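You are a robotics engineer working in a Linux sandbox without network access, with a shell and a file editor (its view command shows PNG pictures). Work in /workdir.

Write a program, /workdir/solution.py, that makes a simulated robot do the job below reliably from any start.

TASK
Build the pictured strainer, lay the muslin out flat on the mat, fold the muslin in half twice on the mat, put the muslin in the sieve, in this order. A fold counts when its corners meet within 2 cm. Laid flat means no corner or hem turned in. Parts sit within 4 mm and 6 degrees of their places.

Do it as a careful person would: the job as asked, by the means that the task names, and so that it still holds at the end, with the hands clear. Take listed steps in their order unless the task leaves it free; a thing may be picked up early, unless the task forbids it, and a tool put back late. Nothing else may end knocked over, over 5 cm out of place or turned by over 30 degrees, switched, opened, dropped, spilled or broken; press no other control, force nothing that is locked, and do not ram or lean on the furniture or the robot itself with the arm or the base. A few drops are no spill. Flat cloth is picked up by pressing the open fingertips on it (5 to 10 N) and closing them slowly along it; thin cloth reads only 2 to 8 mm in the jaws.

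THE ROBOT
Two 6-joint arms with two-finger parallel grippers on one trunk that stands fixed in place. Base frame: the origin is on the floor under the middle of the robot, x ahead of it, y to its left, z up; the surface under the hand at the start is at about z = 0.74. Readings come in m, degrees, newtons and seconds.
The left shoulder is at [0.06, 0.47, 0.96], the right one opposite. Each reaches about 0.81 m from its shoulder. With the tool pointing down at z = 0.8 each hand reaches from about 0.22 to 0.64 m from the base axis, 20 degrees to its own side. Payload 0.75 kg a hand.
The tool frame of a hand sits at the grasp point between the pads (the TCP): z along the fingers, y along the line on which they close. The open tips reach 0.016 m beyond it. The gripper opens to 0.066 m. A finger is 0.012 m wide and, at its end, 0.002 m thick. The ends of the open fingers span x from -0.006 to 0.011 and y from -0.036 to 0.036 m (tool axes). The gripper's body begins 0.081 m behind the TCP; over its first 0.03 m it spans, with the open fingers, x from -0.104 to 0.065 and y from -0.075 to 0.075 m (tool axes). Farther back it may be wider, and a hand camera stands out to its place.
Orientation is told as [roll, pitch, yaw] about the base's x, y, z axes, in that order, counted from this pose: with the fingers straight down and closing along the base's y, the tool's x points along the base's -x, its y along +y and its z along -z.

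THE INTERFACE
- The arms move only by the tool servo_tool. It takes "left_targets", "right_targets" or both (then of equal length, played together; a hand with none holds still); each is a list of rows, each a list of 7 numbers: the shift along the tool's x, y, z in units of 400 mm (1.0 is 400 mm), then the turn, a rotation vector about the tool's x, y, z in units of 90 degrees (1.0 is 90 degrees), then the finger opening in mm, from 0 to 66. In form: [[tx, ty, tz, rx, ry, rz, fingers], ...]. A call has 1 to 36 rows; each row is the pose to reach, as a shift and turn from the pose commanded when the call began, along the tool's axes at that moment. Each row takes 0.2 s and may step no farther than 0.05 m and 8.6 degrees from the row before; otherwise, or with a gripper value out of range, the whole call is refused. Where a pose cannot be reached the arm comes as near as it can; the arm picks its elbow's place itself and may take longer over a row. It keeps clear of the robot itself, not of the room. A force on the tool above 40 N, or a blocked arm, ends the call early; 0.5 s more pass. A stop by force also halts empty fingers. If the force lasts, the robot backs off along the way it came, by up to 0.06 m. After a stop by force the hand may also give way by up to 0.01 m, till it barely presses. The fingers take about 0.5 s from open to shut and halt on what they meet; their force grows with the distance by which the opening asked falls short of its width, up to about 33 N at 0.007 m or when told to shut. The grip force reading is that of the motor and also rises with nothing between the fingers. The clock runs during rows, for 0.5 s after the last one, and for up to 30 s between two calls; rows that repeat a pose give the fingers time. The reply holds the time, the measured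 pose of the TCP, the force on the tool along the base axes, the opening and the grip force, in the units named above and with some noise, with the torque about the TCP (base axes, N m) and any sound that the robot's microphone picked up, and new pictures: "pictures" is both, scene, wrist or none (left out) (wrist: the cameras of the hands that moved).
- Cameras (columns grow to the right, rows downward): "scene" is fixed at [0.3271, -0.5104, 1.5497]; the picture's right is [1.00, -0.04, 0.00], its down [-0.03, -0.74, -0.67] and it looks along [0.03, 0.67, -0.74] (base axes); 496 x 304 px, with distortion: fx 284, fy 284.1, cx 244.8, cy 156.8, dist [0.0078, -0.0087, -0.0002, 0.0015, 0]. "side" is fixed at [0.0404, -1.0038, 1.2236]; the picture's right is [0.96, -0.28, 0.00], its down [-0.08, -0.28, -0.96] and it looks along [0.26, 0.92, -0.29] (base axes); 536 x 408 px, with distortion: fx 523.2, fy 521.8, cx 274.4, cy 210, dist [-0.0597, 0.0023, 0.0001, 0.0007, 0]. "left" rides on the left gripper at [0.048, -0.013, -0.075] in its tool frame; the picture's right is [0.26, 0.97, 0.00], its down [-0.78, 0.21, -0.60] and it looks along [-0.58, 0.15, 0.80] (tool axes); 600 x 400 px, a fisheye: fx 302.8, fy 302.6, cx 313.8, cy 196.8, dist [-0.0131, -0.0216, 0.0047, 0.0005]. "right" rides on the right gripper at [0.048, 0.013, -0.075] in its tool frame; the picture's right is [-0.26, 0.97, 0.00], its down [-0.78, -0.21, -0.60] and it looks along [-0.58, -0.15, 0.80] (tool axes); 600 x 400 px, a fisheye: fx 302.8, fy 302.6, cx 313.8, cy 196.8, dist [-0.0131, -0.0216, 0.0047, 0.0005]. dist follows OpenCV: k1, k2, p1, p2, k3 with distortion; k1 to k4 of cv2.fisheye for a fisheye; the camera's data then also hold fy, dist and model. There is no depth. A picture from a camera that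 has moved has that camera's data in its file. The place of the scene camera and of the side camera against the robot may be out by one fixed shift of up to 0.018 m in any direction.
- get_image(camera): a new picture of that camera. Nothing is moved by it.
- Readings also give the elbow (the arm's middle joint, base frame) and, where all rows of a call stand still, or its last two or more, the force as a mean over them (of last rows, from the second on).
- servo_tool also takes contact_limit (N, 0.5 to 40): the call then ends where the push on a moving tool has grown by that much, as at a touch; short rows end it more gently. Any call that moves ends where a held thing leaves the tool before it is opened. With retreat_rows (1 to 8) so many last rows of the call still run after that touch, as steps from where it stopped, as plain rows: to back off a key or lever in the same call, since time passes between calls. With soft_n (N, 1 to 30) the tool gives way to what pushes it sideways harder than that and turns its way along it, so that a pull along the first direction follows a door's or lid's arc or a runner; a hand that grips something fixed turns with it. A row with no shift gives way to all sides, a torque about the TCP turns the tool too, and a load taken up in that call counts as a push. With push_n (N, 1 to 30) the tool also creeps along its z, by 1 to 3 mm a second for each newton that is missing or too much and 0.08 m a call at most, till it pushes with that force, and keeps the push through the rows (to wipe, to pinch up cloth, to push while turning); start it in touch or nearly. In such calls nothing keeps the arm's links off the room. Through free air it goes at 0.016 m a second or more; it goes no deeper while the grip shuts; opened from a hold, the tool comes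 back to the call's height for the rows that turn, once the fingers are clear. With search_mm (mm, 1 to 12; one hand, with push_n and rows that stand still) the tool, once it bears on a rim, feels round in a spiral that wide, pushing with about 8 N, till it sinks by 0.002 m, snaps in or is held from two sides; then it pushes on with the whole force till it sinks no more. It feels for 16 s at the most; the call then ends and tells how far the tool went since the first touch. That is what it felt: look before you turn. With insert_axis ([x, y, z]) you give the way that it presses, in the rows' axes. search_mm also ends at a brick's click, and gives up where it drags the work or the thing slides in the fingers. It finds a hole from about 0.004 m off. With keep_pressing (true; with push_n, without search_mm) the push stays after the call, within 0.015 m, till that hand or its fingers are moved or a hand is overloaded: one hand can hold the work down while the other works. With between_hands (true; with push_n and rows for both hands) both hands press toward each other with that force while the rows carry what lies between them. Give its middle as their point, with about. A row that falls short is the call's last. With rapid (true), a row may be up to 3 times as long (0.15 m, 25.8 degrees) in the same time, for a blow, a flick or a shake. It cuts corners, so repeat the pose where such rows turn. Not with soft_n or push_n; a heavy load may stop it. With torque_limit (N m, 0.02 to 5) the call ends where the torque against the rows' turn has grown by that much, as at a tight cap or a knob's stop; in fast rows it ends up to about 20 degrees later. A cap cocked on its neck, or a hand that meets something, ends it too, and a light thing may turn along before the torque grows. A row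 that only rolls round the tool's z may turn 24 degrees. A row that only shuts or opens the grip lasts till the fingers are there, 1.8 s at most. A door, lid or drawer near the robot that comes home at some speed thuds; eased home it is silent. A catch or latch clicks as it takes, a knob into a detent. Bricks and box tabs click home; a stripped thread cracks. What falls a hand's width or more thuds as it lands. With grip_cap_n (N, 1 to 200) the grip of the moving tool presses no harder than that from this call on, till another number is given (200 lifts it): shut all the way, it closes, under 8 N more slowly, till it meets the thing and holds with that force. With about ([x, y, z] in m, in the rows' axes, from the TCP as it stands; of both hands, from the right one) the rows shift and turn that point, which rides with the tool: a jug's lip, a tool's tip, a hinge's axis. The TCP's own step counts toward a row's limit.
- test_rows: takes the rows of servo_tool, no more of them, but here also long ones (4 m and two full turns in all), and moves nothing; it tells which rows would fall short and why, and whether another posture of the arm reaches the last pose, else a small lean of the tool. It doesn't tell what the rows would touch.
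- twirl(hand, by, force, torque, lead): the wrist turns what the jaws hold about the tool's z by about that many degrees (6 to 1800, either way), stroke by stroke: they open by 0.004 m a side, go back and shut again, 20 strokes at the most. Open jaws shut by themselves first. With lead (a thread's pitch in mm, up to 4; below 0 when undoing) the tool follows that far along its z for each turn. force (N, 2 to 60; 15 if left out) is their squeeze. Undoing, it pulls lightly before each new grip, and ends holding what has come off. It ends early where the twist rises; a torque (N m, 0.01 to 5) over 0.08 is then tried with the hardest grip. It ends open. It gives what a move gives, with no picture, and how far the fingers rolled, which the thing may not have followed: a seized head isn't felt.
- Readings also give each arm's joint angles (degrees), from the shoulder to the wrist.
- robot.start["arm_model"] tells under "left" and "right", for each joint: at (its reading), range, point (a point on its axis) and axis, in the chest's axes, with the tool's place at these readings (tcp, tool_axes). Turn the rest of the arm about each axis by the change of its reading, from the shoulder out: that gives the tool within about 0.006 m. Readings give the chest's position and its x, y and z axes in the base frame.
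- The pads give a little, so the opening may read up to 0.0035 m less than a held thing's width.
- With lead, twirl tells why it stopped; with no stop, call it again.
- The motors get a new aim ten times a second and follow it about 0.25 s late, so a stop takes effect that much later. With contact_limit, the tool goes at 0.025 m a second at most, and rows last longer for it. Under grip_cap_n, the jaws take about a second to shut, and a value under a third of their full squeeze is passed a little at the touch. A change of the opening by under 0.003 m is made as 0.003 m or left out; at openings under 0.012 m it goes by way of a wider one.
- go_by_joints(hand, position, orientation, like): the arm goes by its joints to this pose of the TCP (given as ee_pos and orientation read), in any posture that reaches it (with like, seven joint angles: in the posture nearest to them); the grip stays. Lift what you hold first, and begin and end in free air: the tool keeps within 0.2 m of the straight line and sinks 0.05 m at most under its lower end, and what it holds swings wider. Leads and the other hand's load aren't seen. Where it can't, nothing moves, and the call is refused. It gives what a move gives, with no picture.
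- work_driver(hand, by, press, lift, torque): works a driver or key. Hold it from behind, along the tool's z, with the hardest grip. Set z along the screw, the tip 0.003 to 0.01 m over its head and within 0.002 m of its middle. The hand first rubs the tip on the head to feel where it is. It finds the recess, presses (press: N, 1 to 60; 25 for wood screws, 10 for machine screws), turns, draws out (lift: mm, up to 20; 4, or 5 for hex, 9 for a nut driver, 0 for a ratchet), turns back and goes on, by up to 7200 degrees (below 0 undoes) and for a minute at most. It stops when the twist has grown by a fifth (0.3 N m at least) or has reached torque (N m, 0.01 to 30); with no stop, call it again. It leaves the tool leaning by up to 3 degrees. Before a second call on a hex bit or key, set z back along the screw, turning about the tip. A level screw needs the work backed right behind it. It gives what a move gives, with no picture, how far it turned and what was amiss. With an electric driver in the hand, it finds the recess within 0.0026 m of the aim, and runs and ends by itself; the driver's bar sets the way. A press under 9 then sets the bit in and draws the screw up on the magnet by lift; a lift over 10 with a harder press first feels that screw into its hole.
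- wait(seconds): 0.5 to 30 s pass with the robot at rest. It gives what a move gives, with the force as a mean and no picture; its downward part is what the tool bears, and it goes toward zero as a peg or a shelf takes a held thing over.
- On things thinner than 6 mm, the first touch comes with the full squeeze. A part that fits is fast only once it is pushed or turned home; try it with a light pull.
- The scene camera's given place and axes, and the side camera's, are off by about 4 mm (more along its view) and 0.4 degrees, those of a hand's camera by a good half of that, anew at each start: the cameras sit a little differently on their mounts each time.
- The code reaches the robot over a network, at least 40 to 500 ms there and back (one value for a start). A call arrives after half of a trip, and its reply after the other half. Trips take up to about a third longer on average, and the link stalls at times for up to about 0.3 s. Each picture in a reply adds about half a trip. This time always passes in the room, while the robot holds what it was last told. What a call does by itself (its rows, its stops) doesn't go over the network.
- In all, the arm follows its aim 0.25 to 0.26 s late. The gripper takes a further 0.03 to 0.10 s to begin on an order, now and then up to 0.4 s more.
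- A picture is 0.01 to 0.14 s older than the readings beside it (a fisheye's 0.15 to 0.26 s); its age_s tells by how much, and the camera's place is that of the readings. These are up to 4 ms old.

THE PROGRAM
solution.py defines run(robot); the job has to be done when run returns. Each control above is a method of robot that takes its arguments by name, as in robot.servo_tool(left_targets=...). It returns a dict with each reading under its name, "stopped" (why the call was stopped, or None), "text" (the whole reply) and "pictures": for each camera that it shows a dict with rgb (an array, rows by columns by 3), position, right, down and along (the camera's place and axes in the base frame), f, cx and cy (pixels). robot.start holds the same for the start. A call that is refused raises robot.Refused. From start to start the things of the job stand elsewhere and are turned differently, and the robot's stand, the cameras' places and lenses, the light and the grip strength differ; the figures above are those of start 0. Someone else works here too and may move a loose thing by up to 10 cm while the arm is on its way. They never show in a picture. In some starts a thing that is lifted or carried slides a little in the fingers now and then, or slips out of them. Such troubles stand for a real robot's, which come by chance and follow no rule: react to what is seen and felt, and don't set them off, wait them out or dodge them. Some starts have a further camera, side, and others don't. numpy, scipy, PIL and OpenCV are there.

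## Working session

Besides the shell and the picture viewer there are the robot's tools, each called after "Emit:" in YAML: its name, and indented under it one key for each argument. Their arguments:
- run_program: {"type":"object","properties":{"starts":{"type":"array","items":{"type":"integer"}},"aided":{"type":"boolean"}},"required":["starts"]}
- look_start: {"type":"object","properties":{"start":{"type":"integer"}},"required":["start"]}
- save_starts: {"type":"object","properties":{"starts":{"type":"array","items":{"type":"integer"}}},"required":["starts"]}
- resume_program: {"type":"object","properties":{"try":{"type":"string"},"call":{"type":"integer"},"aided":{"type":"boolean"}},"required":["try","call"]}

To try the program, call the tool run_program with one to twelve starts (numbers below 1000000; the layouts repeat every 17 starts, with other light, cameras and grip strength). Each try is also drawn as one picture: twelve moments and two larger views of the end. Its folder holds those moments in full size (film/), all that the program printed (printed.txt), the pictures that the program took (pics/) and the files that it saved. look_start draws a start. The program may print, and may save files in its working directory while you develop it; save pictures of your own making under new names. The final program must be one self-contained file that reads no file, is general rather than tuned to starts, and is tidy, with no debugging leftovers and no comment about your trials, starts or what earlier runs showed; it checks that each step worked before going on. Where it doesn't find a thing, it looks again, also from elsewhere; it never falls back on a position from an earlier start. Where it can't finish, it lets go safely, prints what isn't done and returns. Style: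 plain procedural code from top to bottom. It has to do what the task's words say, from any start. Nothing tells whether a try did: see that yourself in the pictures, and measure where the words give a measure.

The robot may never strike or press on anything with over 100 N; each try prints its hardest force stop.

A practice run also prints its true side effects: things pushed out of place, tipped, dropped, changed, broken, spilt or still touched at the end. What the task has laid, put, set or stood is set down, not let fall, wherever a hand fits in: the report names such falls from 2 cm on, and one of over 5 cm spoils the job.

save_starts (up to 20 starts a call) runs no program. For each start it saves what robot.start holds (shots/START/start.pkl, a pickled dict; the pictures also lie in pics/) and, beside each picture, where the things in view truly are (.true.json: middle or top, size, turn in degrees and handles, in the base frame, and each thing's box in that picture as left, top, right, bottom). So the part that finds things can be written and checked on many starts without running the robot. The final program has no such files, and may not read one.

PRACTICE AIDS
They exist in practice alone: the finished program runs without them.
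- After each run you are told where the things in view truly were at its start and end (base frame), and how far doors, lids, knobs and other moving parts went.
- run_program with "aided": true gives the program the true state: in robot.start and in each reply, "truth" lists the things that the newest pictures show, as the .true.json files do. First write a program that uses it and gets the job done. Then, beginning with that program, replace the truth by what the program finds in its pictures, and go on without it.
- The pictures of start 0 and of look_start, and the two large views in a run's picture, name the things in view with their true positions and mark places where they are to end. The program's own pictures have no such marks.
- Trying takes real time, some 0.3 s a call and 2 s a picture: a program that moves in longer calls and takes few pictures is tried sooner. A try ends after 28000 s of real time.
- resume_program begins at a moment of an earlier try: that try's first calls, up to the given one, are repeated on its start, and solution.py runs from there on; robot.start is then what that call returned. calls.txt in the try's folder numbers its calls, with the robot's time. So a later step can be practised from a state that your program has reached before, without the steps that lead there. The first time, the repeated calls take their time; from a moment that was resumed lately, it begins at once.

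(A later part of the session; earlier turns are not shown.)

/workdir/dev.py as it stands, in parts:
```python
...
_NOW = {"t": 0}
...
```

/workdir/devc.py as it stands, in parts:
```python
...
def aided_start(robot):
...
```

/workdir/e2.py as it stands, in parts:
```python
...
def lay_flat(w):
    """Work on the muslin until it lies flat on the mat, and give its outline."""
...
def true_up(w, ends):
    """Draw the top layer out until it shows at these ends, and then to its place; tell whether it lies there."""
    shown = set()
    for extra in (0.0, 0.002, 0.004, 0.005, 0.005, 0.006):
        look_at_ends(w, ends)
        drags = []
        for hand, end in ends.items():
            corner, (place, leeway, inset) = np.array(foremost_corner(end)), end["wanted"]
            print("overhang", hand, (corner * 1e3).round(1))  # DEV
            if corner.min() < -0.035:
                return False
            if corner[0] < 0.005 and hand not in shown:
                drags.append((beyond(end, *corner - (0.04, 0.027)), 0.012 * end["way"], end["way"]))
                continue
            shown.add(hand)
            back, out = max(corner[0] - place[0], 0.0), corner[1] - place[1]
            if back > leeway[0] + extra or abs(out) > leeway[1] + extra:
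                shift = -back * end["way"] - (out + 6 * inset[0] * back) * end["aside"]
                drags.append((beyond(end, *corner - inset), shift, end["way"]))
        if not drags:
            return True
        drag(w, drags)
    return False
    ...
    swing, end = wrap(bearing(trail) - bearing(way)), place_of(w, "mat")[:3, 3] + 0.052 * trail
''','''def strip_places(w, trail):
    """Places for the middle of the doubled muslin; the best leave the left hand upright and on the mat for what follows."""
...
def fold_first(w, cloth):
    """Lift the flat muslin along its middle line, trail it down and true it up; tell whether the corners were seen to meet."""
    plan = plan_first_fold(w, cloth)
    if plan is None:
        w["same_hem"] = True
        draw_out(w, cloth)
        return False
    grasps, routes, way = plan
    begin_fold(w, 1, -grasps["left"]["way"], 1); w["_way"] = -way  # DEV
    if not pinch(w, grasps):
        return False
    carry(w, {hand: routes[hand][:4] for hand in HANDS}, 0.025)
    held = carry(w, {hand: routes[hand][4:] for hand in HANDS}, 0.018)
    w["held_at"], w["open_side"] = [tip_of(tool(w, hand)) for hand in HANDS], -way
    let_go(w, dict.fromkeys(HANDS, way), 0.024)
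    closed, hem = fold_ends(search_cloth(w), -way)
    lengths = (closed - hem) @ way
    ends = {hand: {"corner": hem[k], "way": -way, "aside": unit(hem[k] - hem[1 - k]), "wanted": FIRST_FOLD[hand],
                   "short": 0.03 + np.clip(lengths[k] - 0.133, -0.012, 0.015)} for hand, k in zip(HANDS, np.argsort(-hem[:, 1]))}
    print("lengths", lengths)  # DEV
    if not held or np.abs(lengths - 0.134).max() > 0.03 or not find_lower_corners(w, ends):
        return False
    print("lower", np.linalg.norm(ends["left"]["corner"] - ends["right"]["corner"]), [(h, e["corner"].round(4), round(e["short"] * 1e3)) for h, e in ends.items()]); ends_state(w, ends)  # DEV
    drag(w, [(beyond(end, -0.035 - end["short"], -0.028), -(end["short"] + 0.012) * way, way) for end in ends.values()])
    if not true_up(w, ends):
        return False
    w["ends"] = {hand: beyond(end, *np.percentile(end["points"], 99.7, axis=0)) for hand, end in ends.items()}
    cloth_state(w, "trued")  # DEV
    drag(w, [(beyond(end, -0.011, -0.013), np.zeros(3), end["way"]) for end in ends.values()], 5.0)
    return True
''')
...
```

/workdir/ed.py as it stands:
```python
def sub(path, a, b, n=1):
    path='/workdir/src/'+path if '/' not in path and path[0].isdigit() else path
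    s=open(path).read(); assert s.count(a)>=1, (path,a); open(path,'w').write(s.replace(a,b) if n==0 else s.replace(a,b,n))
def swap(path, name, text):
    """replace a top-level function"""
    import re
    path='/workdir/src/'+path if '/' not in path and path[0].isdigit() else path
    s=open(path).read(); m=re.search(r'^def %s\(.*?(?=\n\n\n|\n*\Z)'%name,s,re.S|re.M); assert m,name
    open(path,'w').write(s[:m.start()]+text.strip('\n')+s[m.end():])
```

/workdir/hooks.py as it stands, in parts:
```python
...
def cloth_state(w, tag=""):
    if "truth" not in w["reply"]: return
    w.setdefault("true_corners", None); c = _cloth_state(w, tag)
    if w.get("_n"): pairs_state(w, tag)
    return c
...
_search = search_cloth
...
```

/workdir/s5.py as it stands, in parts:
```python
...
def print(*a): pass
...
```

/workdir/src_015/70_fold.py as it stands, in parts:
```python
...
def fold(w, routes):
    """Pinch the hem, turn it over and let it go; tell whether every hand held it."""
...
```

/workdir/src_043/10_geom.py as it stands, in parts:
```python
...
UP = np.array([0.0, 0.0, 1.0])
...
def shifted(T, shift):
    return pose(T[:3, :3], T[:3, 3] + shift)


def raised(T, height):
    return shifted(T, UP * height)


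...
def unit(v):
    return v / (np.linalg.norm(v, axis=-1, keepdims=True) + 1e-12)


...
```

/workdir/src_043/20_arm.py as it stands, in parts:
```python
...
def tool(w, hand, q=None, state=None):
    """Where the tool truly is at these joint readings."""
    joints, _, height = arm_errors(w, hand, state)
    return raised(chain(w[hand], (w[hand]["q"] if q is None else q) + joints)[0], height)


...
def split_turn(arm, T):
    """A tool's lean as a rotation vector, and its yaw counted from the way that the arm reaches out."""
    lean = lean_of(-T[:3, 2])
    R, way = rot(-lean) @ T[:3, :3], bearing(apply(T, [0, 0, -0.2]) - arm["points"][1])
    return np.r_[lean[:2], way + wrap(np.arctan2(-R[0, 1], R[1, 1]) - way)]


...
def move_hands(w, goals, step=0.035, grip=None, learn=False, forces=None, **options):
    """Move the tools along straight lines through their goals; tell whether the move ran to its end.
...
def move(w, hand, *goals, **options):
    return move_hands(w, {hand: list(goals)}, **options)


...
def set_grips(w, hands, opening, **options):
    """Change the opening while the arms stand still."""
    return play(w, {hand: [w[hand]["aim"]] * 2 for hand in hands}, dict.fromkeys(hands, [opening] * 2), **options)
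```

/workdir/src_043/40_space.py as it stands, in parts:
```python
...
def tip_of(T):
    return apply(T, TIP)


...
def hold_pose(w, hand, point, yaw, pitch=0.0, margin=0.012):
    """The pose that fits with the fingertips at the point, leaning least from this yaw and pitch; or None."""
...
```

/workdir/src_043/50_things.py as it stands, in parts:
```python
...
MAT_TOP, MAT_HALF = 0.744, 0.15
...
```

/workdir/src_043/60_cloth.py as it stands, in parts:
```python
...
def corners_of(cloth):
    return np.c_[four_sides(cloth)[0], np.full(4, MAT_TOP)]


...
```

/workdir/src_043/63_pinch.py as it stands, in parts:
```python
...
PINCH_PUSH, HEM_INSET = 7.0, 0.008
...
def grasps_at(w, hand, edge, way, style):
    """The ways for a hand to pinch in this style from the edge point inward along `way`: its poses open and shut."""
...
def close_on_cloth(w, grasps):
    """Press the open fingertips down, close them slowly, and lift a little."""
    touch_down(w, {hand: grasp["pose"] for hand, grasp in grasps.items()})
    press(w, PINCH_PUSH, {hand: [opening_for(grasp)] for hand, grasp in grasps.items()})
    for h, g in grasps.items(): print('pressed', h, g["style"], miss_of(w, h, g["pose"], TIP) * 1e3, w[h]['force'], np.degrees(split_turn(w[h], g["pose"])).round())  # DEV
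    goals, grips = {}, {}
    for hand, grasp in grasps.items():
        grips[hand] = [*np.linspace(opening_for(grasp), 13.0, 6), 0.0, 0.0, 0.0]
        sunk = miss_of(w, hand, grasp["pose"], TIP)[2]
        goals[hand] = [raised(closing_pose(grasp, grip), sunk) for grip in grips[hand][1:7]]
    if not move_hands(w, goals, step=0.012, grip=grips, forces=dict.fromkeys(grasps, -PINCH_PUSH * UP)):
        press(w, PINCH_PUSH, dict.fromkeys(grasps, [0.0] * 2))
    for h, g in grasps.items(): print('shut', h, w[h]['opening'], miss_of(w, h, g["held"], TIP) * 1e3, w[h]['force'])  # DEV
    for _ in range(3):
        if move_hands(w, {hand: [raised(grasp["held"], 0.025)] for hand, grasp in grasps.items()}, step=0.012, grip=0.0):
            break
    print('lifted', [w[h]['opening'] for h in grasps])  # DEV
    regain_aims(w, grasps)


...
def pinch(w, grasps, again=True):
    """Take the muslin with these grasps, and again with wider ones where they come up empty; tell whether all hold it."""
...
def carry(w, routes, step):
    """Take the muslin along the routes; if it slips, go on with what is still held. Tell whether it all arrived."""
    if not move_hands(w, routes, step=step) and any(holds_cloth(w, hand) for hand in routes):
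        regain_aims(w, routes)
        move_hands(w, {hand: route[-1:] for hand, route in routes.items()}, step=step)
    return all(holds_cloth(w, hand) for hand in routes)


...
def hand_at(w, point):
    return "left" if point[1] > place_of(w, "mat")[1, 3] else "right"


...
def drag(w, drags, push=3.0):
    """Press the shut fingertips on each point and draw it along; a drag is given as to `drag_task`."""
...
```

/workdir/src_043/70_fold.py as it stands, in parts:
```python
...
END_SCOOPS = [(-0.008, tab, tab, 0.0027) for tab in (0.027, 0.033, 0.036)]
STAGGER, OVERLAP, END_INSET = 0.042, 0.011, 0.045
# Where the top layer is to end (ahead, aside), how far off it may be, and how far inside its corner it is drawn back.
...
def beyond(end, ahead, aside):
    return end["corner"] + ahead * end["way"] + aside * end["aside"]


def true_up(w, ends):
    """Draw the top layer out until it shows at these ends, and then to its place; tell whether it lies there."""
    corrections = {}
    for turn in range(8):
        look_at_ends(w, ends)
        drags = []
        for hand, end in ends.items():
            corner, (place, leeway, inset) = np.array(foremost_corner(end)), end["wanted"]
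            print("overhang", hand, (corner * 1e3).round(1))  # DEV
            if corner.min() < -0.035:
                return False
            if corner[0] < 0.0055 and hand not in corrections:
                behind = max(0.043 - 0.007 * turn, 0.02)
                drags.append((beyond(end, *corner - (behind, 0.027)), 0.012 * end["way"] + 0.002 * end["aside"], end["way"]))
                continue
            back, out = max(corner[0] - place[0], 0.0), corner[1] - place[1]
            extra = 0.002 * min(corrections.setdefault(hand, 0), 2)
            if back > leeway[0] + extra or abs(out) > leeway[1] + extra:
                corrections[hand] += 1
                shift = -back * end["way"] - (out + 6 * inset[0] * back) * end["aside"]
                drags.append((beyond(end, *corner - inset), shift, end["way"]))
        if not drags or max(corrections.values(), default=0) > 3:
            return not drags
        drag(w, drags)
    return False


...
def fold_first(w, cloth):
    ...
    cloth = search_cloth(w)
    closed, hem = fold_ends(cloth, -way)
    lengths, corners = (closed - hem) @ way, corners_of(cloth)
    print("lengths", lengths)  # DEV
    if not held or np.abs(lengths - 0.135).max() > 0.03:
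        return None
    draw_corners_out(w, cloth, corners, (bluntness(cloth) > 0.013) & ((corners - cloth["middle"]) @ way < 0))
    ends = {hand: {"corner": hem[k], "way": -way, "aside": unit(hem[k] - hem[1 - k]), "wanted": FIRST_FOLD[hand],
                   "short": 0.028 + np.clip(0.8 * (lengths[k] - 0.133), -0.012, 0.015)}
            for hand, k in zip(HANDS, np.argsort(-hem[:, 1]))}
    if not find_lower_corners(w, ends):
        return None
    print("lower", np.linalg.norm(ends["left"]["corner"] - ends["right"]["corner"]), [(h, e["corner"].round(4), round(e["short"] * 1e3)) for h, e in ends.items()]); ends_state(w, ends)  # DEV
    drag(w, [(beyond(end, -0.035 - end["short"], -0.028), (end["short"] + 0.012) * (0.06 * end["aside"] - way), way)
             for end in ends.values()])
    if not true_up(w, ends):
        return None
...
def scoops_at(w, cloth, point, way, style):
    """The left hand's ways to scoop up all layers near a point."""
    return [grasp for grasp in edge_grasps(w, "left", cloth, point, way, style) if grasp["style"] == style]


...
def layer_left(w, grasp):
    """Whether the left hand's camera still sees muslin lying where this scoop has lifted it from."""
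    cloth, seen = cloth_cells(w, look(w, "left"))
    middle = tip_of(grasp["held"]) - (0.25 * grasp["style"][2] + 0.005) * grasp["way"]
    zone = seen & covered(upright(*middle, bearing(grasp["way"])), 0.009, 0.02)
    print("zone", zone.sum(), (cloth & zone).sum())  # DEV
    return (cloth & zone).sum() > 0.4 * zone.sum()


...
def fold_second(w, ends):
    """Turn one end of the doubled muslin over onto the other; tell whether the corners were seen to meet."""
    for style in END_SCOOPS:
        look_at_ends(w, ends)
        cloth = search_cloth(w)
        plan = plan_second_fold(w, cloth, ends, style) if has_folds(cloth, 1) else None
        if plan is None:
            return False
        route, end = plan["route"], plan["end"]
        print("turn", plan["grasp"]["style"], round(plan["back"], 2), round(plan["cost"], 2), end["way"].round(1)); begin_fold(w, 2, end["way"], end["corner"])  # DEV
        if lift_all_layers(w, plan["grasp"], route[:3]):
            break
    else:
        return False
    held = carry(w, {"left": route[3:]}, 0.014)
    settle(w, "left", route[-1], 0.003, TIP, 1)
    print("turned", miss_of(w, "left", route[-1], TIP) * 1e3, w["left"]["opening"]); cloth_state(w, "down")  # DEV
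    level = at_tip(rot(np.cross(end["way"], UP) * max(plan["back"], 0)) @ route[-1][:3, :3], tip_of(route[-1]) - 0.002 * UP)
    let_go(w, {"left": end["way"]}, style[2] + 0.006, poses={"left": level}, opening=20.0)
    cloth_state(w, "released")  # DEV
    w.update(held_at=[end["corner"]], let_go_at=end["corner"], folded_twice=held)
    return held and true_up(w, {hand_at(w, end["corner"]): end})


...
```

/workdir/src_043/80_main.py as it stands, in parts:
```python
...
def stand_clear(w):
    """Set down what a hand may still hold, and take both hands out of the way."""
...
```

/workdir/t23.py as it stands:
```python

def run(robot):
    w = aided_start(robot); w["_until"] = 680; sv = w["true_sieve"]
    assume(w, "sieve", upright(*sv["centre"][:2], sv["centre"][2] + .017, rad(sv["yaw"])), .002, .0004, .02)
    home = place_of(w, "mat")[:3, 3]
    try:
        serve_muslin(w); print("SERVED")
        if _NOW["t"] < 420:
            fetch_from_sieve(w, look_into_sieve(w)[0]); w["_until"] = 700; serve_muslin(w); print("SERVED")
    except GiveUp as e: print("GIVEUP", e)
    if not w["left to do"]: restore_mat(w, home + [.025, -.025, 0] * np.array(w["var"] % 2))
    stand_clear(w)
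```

```bash
cd /workdir && cat > ed1.py <<'E'
from e2 import *
F='70_fold'
import glob
f=glob.glob('src/70_*')[0]; p=glob.glob('src/63_*')[0]
def rp(file,a,b):
    s=open(file).read(); assert s.count(a)==1,(a,s.count(a)); open(file,'w').write(s.replace(a,b))
rp(f,'STAGGER, OVERLAP, END_INSET = 0.042,','STAGGER, OVERLAP, END_INSET = 0.04,')
rp(f,'if corner.min() < -0.035:','if np.any(corner < (-0.035, -0.021)):')
rp(f,'0.012 * end["way"] + 0.002 * end["aside"]','0.015 * end["way"] + 0.002 * end["aside"]')
rp(f,'"short": 0.028 + np.clip(0.8 * (lengths[k] - 0.133), -0.012, 0.015)}','"short": 0.031 + np.clip(0.6 * (lengths[k] - 0.135), -0.01, 0.012)}')
rp(f,'> 0.4 * zone.sum()','> 0.22 * zone.sum()')
rp(f,'''    cloth_state(w, "trued")  # DEV
    drag(w, [(beyond(end, -0.011, -0.013), np.zeros(3), end["way"]) for end in ends.values()], 5.0)
    return ends''','''    press_ends(w, ends.values())
    return ends''')
rp(f,'''def strip_places(w, trail):''','''def press_ends(w, ends):
    """Press the corners down at these ends of a fold."""
    cloth_state(w, "trued")  # DEV
    drag(w, [(beyond(end, -0.011, -0.013), np.zeros(3), end["way"]) for end in ends], 5.0)


def strip_places(w, trail):''')
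rp(f,'''    return held and true_up(w, {hand_at(w, end["corner"]): end})''','''    if not (held and true_up(w, {hand_at(w, end["corner"]): end})):
        return False
    press_ends(w, [end])
    return True''')
rp(p,'''    if not move_hands(w, goals, step=0.012, grip=grips, forces=dict.fromkeys(grasps, -PINCH_PUSH * UP)):''','''    forces = {hand: grasp.get("lead", 0.0) * grasp["way"] - PINCH_PUSH * UP for hand, grasp in grasps.items()}
    if not move_hands(w, goals, step=0.012, grip=grips, forces=forces):''')
E
python3 ed1.py && cat > t25.py <<'E'

VARIANTS = [("D", (-.008, .046, .046, .003), 0), ("D", (-.008, .046, .046, .0056), 0), ("X", (0., .065, .0325, 0.), 0),
            ("D", (-.008, .028, .028, .0034), 0), ("D", (-.008, .04, .04, .0042), -.009), ("B", (-.008, .032, .032, .0036), 0)]
_lies_flat = lies_flat
def lies_flat(cloth, slack): return _lies_flat(cloth, .003)
def flap_to(w, ahead):
    way = w["_way"]; side = np.cross(UP, way); side *= np.sign(side @ w["open_side"]); r = int(way[1] < 0)
    for _ in range(2):
        c = w["true_corners"]; L2, U1, L1 = c[w["_low"][r]], c[w["_up"][1 - r]], c[w["_low"][1 - r]]
        miss = (L2 + (ahead + .001) * way + .001 * side - (U1 + L1) / 2) * [1, 1, 0]
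        if np.linalg.norm(miss) < .0055: return
        drag(w, [(np.r_[L1[:2], MAT_TOP] - .016 * way - .018 * side, miss * 1.1, way)])
def one_pass(w, k):
    kind, style, ahead = VARIANTS[k]
    flap_to(w, ahead)
    cloth = _search(w); corners = corners_of(cloth); way = w["_way"]; side = np.cross(UP, way); side *= np.sign(side @ w["open_side"])
    loose = max(corners, key=lambda c: c @ (way + side)); nb = max(corners, key=lambda c: c @ (way - side)); nc = max(corners, key=lambda c: c @ (side - way))
    along, inward = unit(nb - loose), unit(nc - loose)
    if kind == "D": grasps = scoops_at(w, cloth, loose + .04 * along, inward, style)
    if kind == "B": inward = -along; grasps = scoops_at(w, cloth, nb + .05 * unit(nc - loose), inward, style)
    if kind == "X":
        inward = unit(along + inward); u = np.cross(UP, inward); grasps = grasps_at(w, "left", loose + .024 * inward - .0325 * u, u, style)
    for g in sorted(grasps, key=lambda g: g["cost"]):
        yaw = split_turn(w["left"], g["held"])[2]
        lift = [hold_pose(w, "left", tip_of(g["held"]) + a * inward + h * UP, yaw) for a, h in ((0.008, 0.03), (0.04, 0.065))]
        if all(T is not None for T in lift): break
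    else: print("NOPLAN", k); return
    g["lead"] = 4.0 * (kind != "X"); print("carry", style, "VAR", k)
    if not pinch(w, {"left": g}, again=False): print("EMPTY"); return
    carry(w, {"left": lift}, .014); cloth_state(w, "lifted"); layer_left(w, g)
    carry(w, {"left": [lift[0], raised(g["held"], .007)]}, .014)
    set_grips(w, ["left"], 20.); T = shifted(tool(w, "left"), -(0.0 if kind == "X" else .6) * style[2] * inward)
    move(w, "left", T, raised(T, .06), grip=24., step=.012); cloth_state(w, "putback")
def run(robot):
    w = aided_start(robot); w["_until"] = 760
    try:
        while True:
            cloth = lay_flat(w); print("FLAT"); ends = fold_first(w, cloth)
            if ends and fold_second(w, ends): break
            print("AGAIN")
        print("FOLDED"); k = int(robot.start["left_ee_pos"][0] * 1e4) * 0 + w["var"]
        while _NOW["t"] < 860:
            one_pass(w, k % 6); k += 1
            c = w["true_corners"]
            if np.linalg.norm(c[:, None] - c[None], axis=2).max() > .07: print("RUINED"); break
    except GiveUp as e: print("GIVEUP", e)
    stand_clear(w)
E
./mk hooks.py t23.py && python3 fake5.py 8 0 2>&1 | tail -5; sed -n 1,60p fake5.py
```

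```text
[200 559.2] turn (-0.008, 0.027, 0.027, 0.0027) 0.6 -0.8 [0.6 0.8 0. ]
[213 595.3] overhang left [9.5 0.4]
[219 611.9] overhang left [9.5 0.4]
[224 624.2] FOLDED
[225 628.1] carry (-0.008, 0.04, 0.04, 0.0042) [-0.6 -0.8  0. ] 0.0 [ -4.   3. -40.] [ 0. -0. -7.]
"""whole cloth job on the stand-in: fake5.py K..."""
import fake,sys,os,numpy as np
from fake import *
def rect(c,a,hx,hy): return (apply(upright(*c[:2],0,a),[[-hx,-hy,0],[hx,-hy,0],[hx,hy,0],[-hx,hy,0]])[:,:2])
def hook(name,fn):
    if name not in G: return
    f=G[name]
    def g(w,*a,**k):
        r=f(w,*a,**k);fn(w,r,*a);return r
    G[name]=g
S={}
def setp(w,p): F=S['F'];F.polys=[np.array(p)-F.T['mat'][0]['centre'][:2]];F.n=1
M=lambda w:place_of(w,'mat')[:2,3]
hook('draw_out',lambda w,r,*a:setp(w,np.array(POLY[2])+M(w)))
hook('spread_out',lambda w,r,*a:setp(w,rect(lay_frame(w)[:2,3],yaw_of(lay_frame(w)),.123,.123)))
def released(w,r,*a):
    n=w.get('_n',0)
    if n==1:
        c=np.mean(w['held_at'],0)+.02*-w['open_side'];o=w['open_side'];p=np.cross(UP,o)*.121
        S['P']=np.array([c+p,c-p,c-p+.138*o,c+p+.138*o]);setp(w,S['P'][:,:2])
    if n==2:
        c=w['_goal'];y=w['_way'];o=w['open_side'];P=np.array([c+.009*y,c+.009*y-.122*o,c-.115*y-.122*o,c-.115*y])[:,:2]
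        S['P']=None;setp(w,P if cross2(P[1]-P[0],P[2]-P[1])>0 else P[::-1])
hook('let_go',released)
def dragged(w,r,drags,*a):
    if w['_n']==1 and drags and S.get('P') is not None:
        d=np.mean([v[1] for v in drags],0)@w['open_side'];S['P'][:2]+=d/2*w['open_side'];S['P'][2:]+=(d-.036*(d>.03))*w['open_side'];setp(w,S['P'][:,:2])
hook('drag',dragged)
def spread(w,r,*a):
    setp(w,rect(lay_frame(w)[:2,3],yaw_of(lay_frame(w)),.123,.123))
    if os.environ.get('FAR'): w['held_at']=[lay_frame(w)[:3,3]+[.1,0,0]]
    else: w['held_at']=[lay_frame(w)[:3,3]-[.1,0,0]]
hook('spread_out',spread)
G['layer_left']=lambda *a:False
G['recheck']=lambda *a:None
_lis=G['look_into_sieve']
G['look_into_sieve']=lambda w:(_lis(w) and place_of(w,'sieve')[None,:2,3],.6,0.)
class F3(Fake):
    def servo_tool(s,**k):
        n=s.n;r=Fake.servo_tool(s,**k);s.n=n;return r
os.makedirs('/tmp/fk',exist_ok=True);os.chdir('/tmp/fk')
for k in map(int,sys.argv[1:]):
    G['_LOG'].clear();G['_OUT'].clear();G['_NOW']['t']=0;print('start',k);S['F']=F3(k,POLY);G['run'](S['F'])
    print('\n'.join(l[:230] for l in G['_OUT'] if any(t in l for t in os.environ.get('SHOW','] turn ,FOLD,TIGHT,strokes,SIEVE,SIDE,overhang,] carry,rror').split(','))))
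```

```bash
cd /workdir && ./mk hooks.py t25.py && sed -e "s/^G\['layer_left'\]=.*/G['layer_left']=lambda *a:False\n_ft=G['flap_to']\ndef ft(w,a):\n    w['true_corners']=np.array([w['_goal']]*4)+np.random.randn(4,3)*.008;w['_low'],w['_up']=[0,1],[2,3];w['_n']=0;_ft(w,a)\nG['flap_to']=ft;G['cloth_state']=lambda *a:None/" -e "s/n=w.get('_n',0)/n=w.get('_n',0)/" -e "s/if w\['_n'\]==1/if w.get('_n')==1/" fake5.py > fake6.py && SHOW='carry,NOPLAN,EMPTY,rror,FOLDED,GIVEUP,RUINED,TIGHT,pressed left (0.0,line' python3 fake6.py 8 3 2>&1 | tail -32
```

```text
start 8
wall 26 cpu 26 [208 628.0] GIVEUP LATE
[ 46 128.4] pressed left (0.001, 0.057, 0.029, 0.0) [-5.3446  6.0277 -1.2889] [0 0 0] [ 0. -0. 94.]
[ 60 171.4] pressed left (0.001, 0.057, 0.029, 0.0) [-5.3456  6.024  -1.3102] [0 0 0] [ 0. -0. 94.]
[ 74 214.4] pressed left (0.001, 0.057, 0.029, 0.0) [-5.3457  6.0243 -1.3238] [0 0 0] [ 0. -0. 94.]
[ 88 257.4] pressed left (0.001, 0.057, 0.029, 0.0) [-5.3473  6.0245 -1.3337] [0 0 0] [ 0. -0. 94.]
[102 300.4] pressed left (0.001, 0.057, 0.029, 0.0) [-5.3475  6.0251 -1.3414] [0 0 0] [ 0. -0. 94.]
[116 343.4] pressed left (0.001, 0.057, 0.029, 0.0) [-5.3479  6.0256 -1.3477] [0 0 0] [ 0. -0. 94.]
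[130 386.4] pressed left (0.001, 0.057, 0.029, 0.0) [-5.3478  6.0258 -1.3528] [0 0 0] [ 0. -0. 94.]
[144 429.4] pressed left (0.001, 0.057, 0.029, 0.0) [-5.3484  6.0249 -1.3569] [0 0 0] [ 0. -0. 94.]
[158 472.4] pressed left (0.001, 0.057, 0.029, 0.0) [-5.3484  6.0249 -1.3603] [0 0 0] [ 0. -0. 94.]
[172 515.4] pressed left (0.001, 0.057, 0.029, 0.0) [-5.349   6.0249 -1.3632] [0 0 0] [ 0. -0. 94.]
[186 558.4] pressed left (0.001, 0.057, 0.029, 0.0) [-5.3487  6.0249 -1.3658] [0 0 0] [ 0. -0. 94.]
[200 601.4] pressed left (0.001, 0.057, 0.029, 0.0) [-5.3493  6.0244 -1.3679] [0 0 0] [ 0. -0. 94.]
[208 628.0] GIVEUP LATE
start 3
wall 26 cpu 26 [209 628.5] GIVEUP LATE
[ 47 131.3] pressed left (0.001, 0.057, 0.029, 0.0) [-6.1769  6.156  -1.3058] [0 0 0] [ 0. -0. 86.]
[ 61 174.1] pressed left (0.001, 0.057, 0.029, 0.0) [-6.1761  6.1566 -1.3248] [0 0 0] [ 0. -0. 86.]
[ 75 216.9] pressed left (0.001, 0.057, 0.029, 0.0) [-6.1754  6.1564 -1.339 ] [0 0 0] [ 0. -0. 86.]
[ 89 259.7] pressed left (0.001, 0.057, 0.029, 0.0) [-6.1758  6.1571 -1.3485] [0 0 0] [ 0. -0. 86.]
[103 302.5] pressed left (0.001, 0.057, 0.029, 0.0) [-6.1765  6.1565 -1.3565] [0 0 0] [ 0. -0. 86.]
[117 345.3] pressed left (0.001, 0.057, 0.029, 0.0) [-6.1765  6.1562 -1.3621] [0 0 0] [ 0. -0. 86.]
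[131 388.1] pressed left (0.001, 0.057, 0.029, 0.0) [-6.1766  6.1569 -1.3669] [0 0 0] [ 0. -0. 86.]
[145 430.9] pressed left (0.001, 0.057, 0.029, 0.0) [-6.1765  6.1568 -1.371 ] [0 0 0] [ 0. -0. 86.]
[159 473.7] pressed left (0.001, 0.057, 0.029, 0.0) [-6.176   6.1569 -1.3741] [0 0 0] [ 0. -0. 86.]
[173 516.5] pressed left (0.001, 0.057, 0.029, 0.0) [-6.1762  6.1564 -1.3767] [0 0 0] [ 0. -0. 86.]
[187 559.3] pressed left (0.001, 0.057, 0.029, 0.0) [-6.178   6.1561 -1.3791] [0 0 0] [ 0. -0. 86.]
[201 602.1] pressed left (0.001, 0.057, 0.029, 0.0) [-6.178   6.1564 -1.3815] [0 0 0] [ 0. -0. 86.]
[209 628.5] GIVEUP LATE
```

```bash
cd /workdir && sed -i "s/;G\['cloth_state'\]=lambda \*a:None//" fake6.py && sed -i "s/w\['_low'\],w\['_up'\]=\[0,1\],\[2,3\];w\['_n'\]=0;/w['_n']=3;G['cloth_state']=lambda *a:None;/" fake6.py && SHOW='carry,NOPLAN,EMPTY,rror,FOLDED,GIVEUP,RUINED,TIGHT,line' python3 fake6.py 8 2>&1 | tail -22;  SHOW='carry,NOPLAN,EMPTY,rror,FOLDED,GIVEUP,RUINED,TIGHT,line' python3 fake6.py 3 2>&1 | tail -22
```

```text
start 8
wall 21 cpu 21 [328 855.4] lifted [0.0016]
[ 98 280.0] FOLDED
[109 304.5] carry (0.0, 0.065, 0.0325, 0.0) VAR 2
[131 358.9] carry (-0.008, 0.028, 0.028, 0.0034) VAR 3
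[153 414.1] carry (-0.008, 0.04, 0.04, 0.0042) VAR 4
[175 470.5] NOPLAN 5
[187 499.7] carry (-0.008, 0.046, 0.046, 0.003) VAR 0
[209 555.5] carry (-0.008, 0.046, 0.046, 0.0056) VAR 1
[221 588.9] carry (0.0, 0.065, 0.0325, 0.0) VAR 2
[243 641.1] carry (-0.008, 0.028, 0.028, 0.0034) VAR 3
[265 696.5] carry (-0.008, 0.04, 0.04, 0.0042) VAR 4
[287 752.3] NOPLAN 5
[299 781.3] carry (-0.008, 0.046, 0.046, 0.003) VAR 0
[321 836.5] carry (-0.008, 0.046, 0.046, 0.0056) VAR 1
start 3
wall 22 cpu 22 [341 891.1] lifted [0.0016]
[ 99 282.3] FOLDED
[110 307.2] carry (-0.008, 0.028, 0.028, 0.0034) VAR 3
[132 362.8] carry (-0.008, 0.04, 0.04, 0.0042) VAR 4
[144 395.8] NOPLAN 5
[156 426.2] carry (-0.008, 0.046, 0.046, 0.003) VAR 0
[168 459.4] carry (-0.008, 0.046, 0.046, 0.0056) VAR 1
[190 514.8] carry (0.0, 0.065, 0.0325, 0.0) VAR 2
[212 569.0] carry (-0.008, 0.028, 0.028, 0.0034) VAR 3
[234 624.0] carry (-0.008, 0.04, 0.04, 0.0042) VAR 4
[256 680.4] NOPLAN 5
[268 709.4] carry (-0.008, 0.046, 0.046, 0.003) VAR 0
[290 764.6] carry (-0.008, 0.046, 0.046, 0.0056) VAR 1
[312 820.0] carry (0.0, 0.065, 0.0325, 0.0) VAR 2
[334 872.2] carry (-0.008, 0.028, 0.028, 0.0034) VAR 3
```

```bash
cd /workdir && sed -i 's/("B", (-.008, .032, .032, .0036), 0)/("N", (-.008, .036, .036, .0036), 0)/; s/    if kind == "B": .*/    if kind == "N": grasps = scoops_at(w, cloth, loose + .019 * along, inward, style)/' t25.py && ./mk hooks.py t25.py && SHOW='carry,NOPLAN,EMPTY,rror,FOLDED,GIVEUP,RUINED,TIGHT,line' python3 fake6.py 3 2>&1 | head -7; mkdir -p src_044 && cp src/*.py src_044/
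```

```text
start 3
wall 22 cpu 22 [329 868.3] lifted [0.0016]
[ 99 282.3] FOLDED
[110 307.6] carry (-0.008, 0.028, 0.028, 0.0034) VAR 3
[132 362.6] carry (-0.008, 0.04, 0.04, 0.0042) VAR 4
[154 417.8] carry (-0.008, 0.036, 0.036, 0.0036) VAR 5
[176 473.6] carry (-0.008, 0.046, 0.046, 0.003) VAR 0
```

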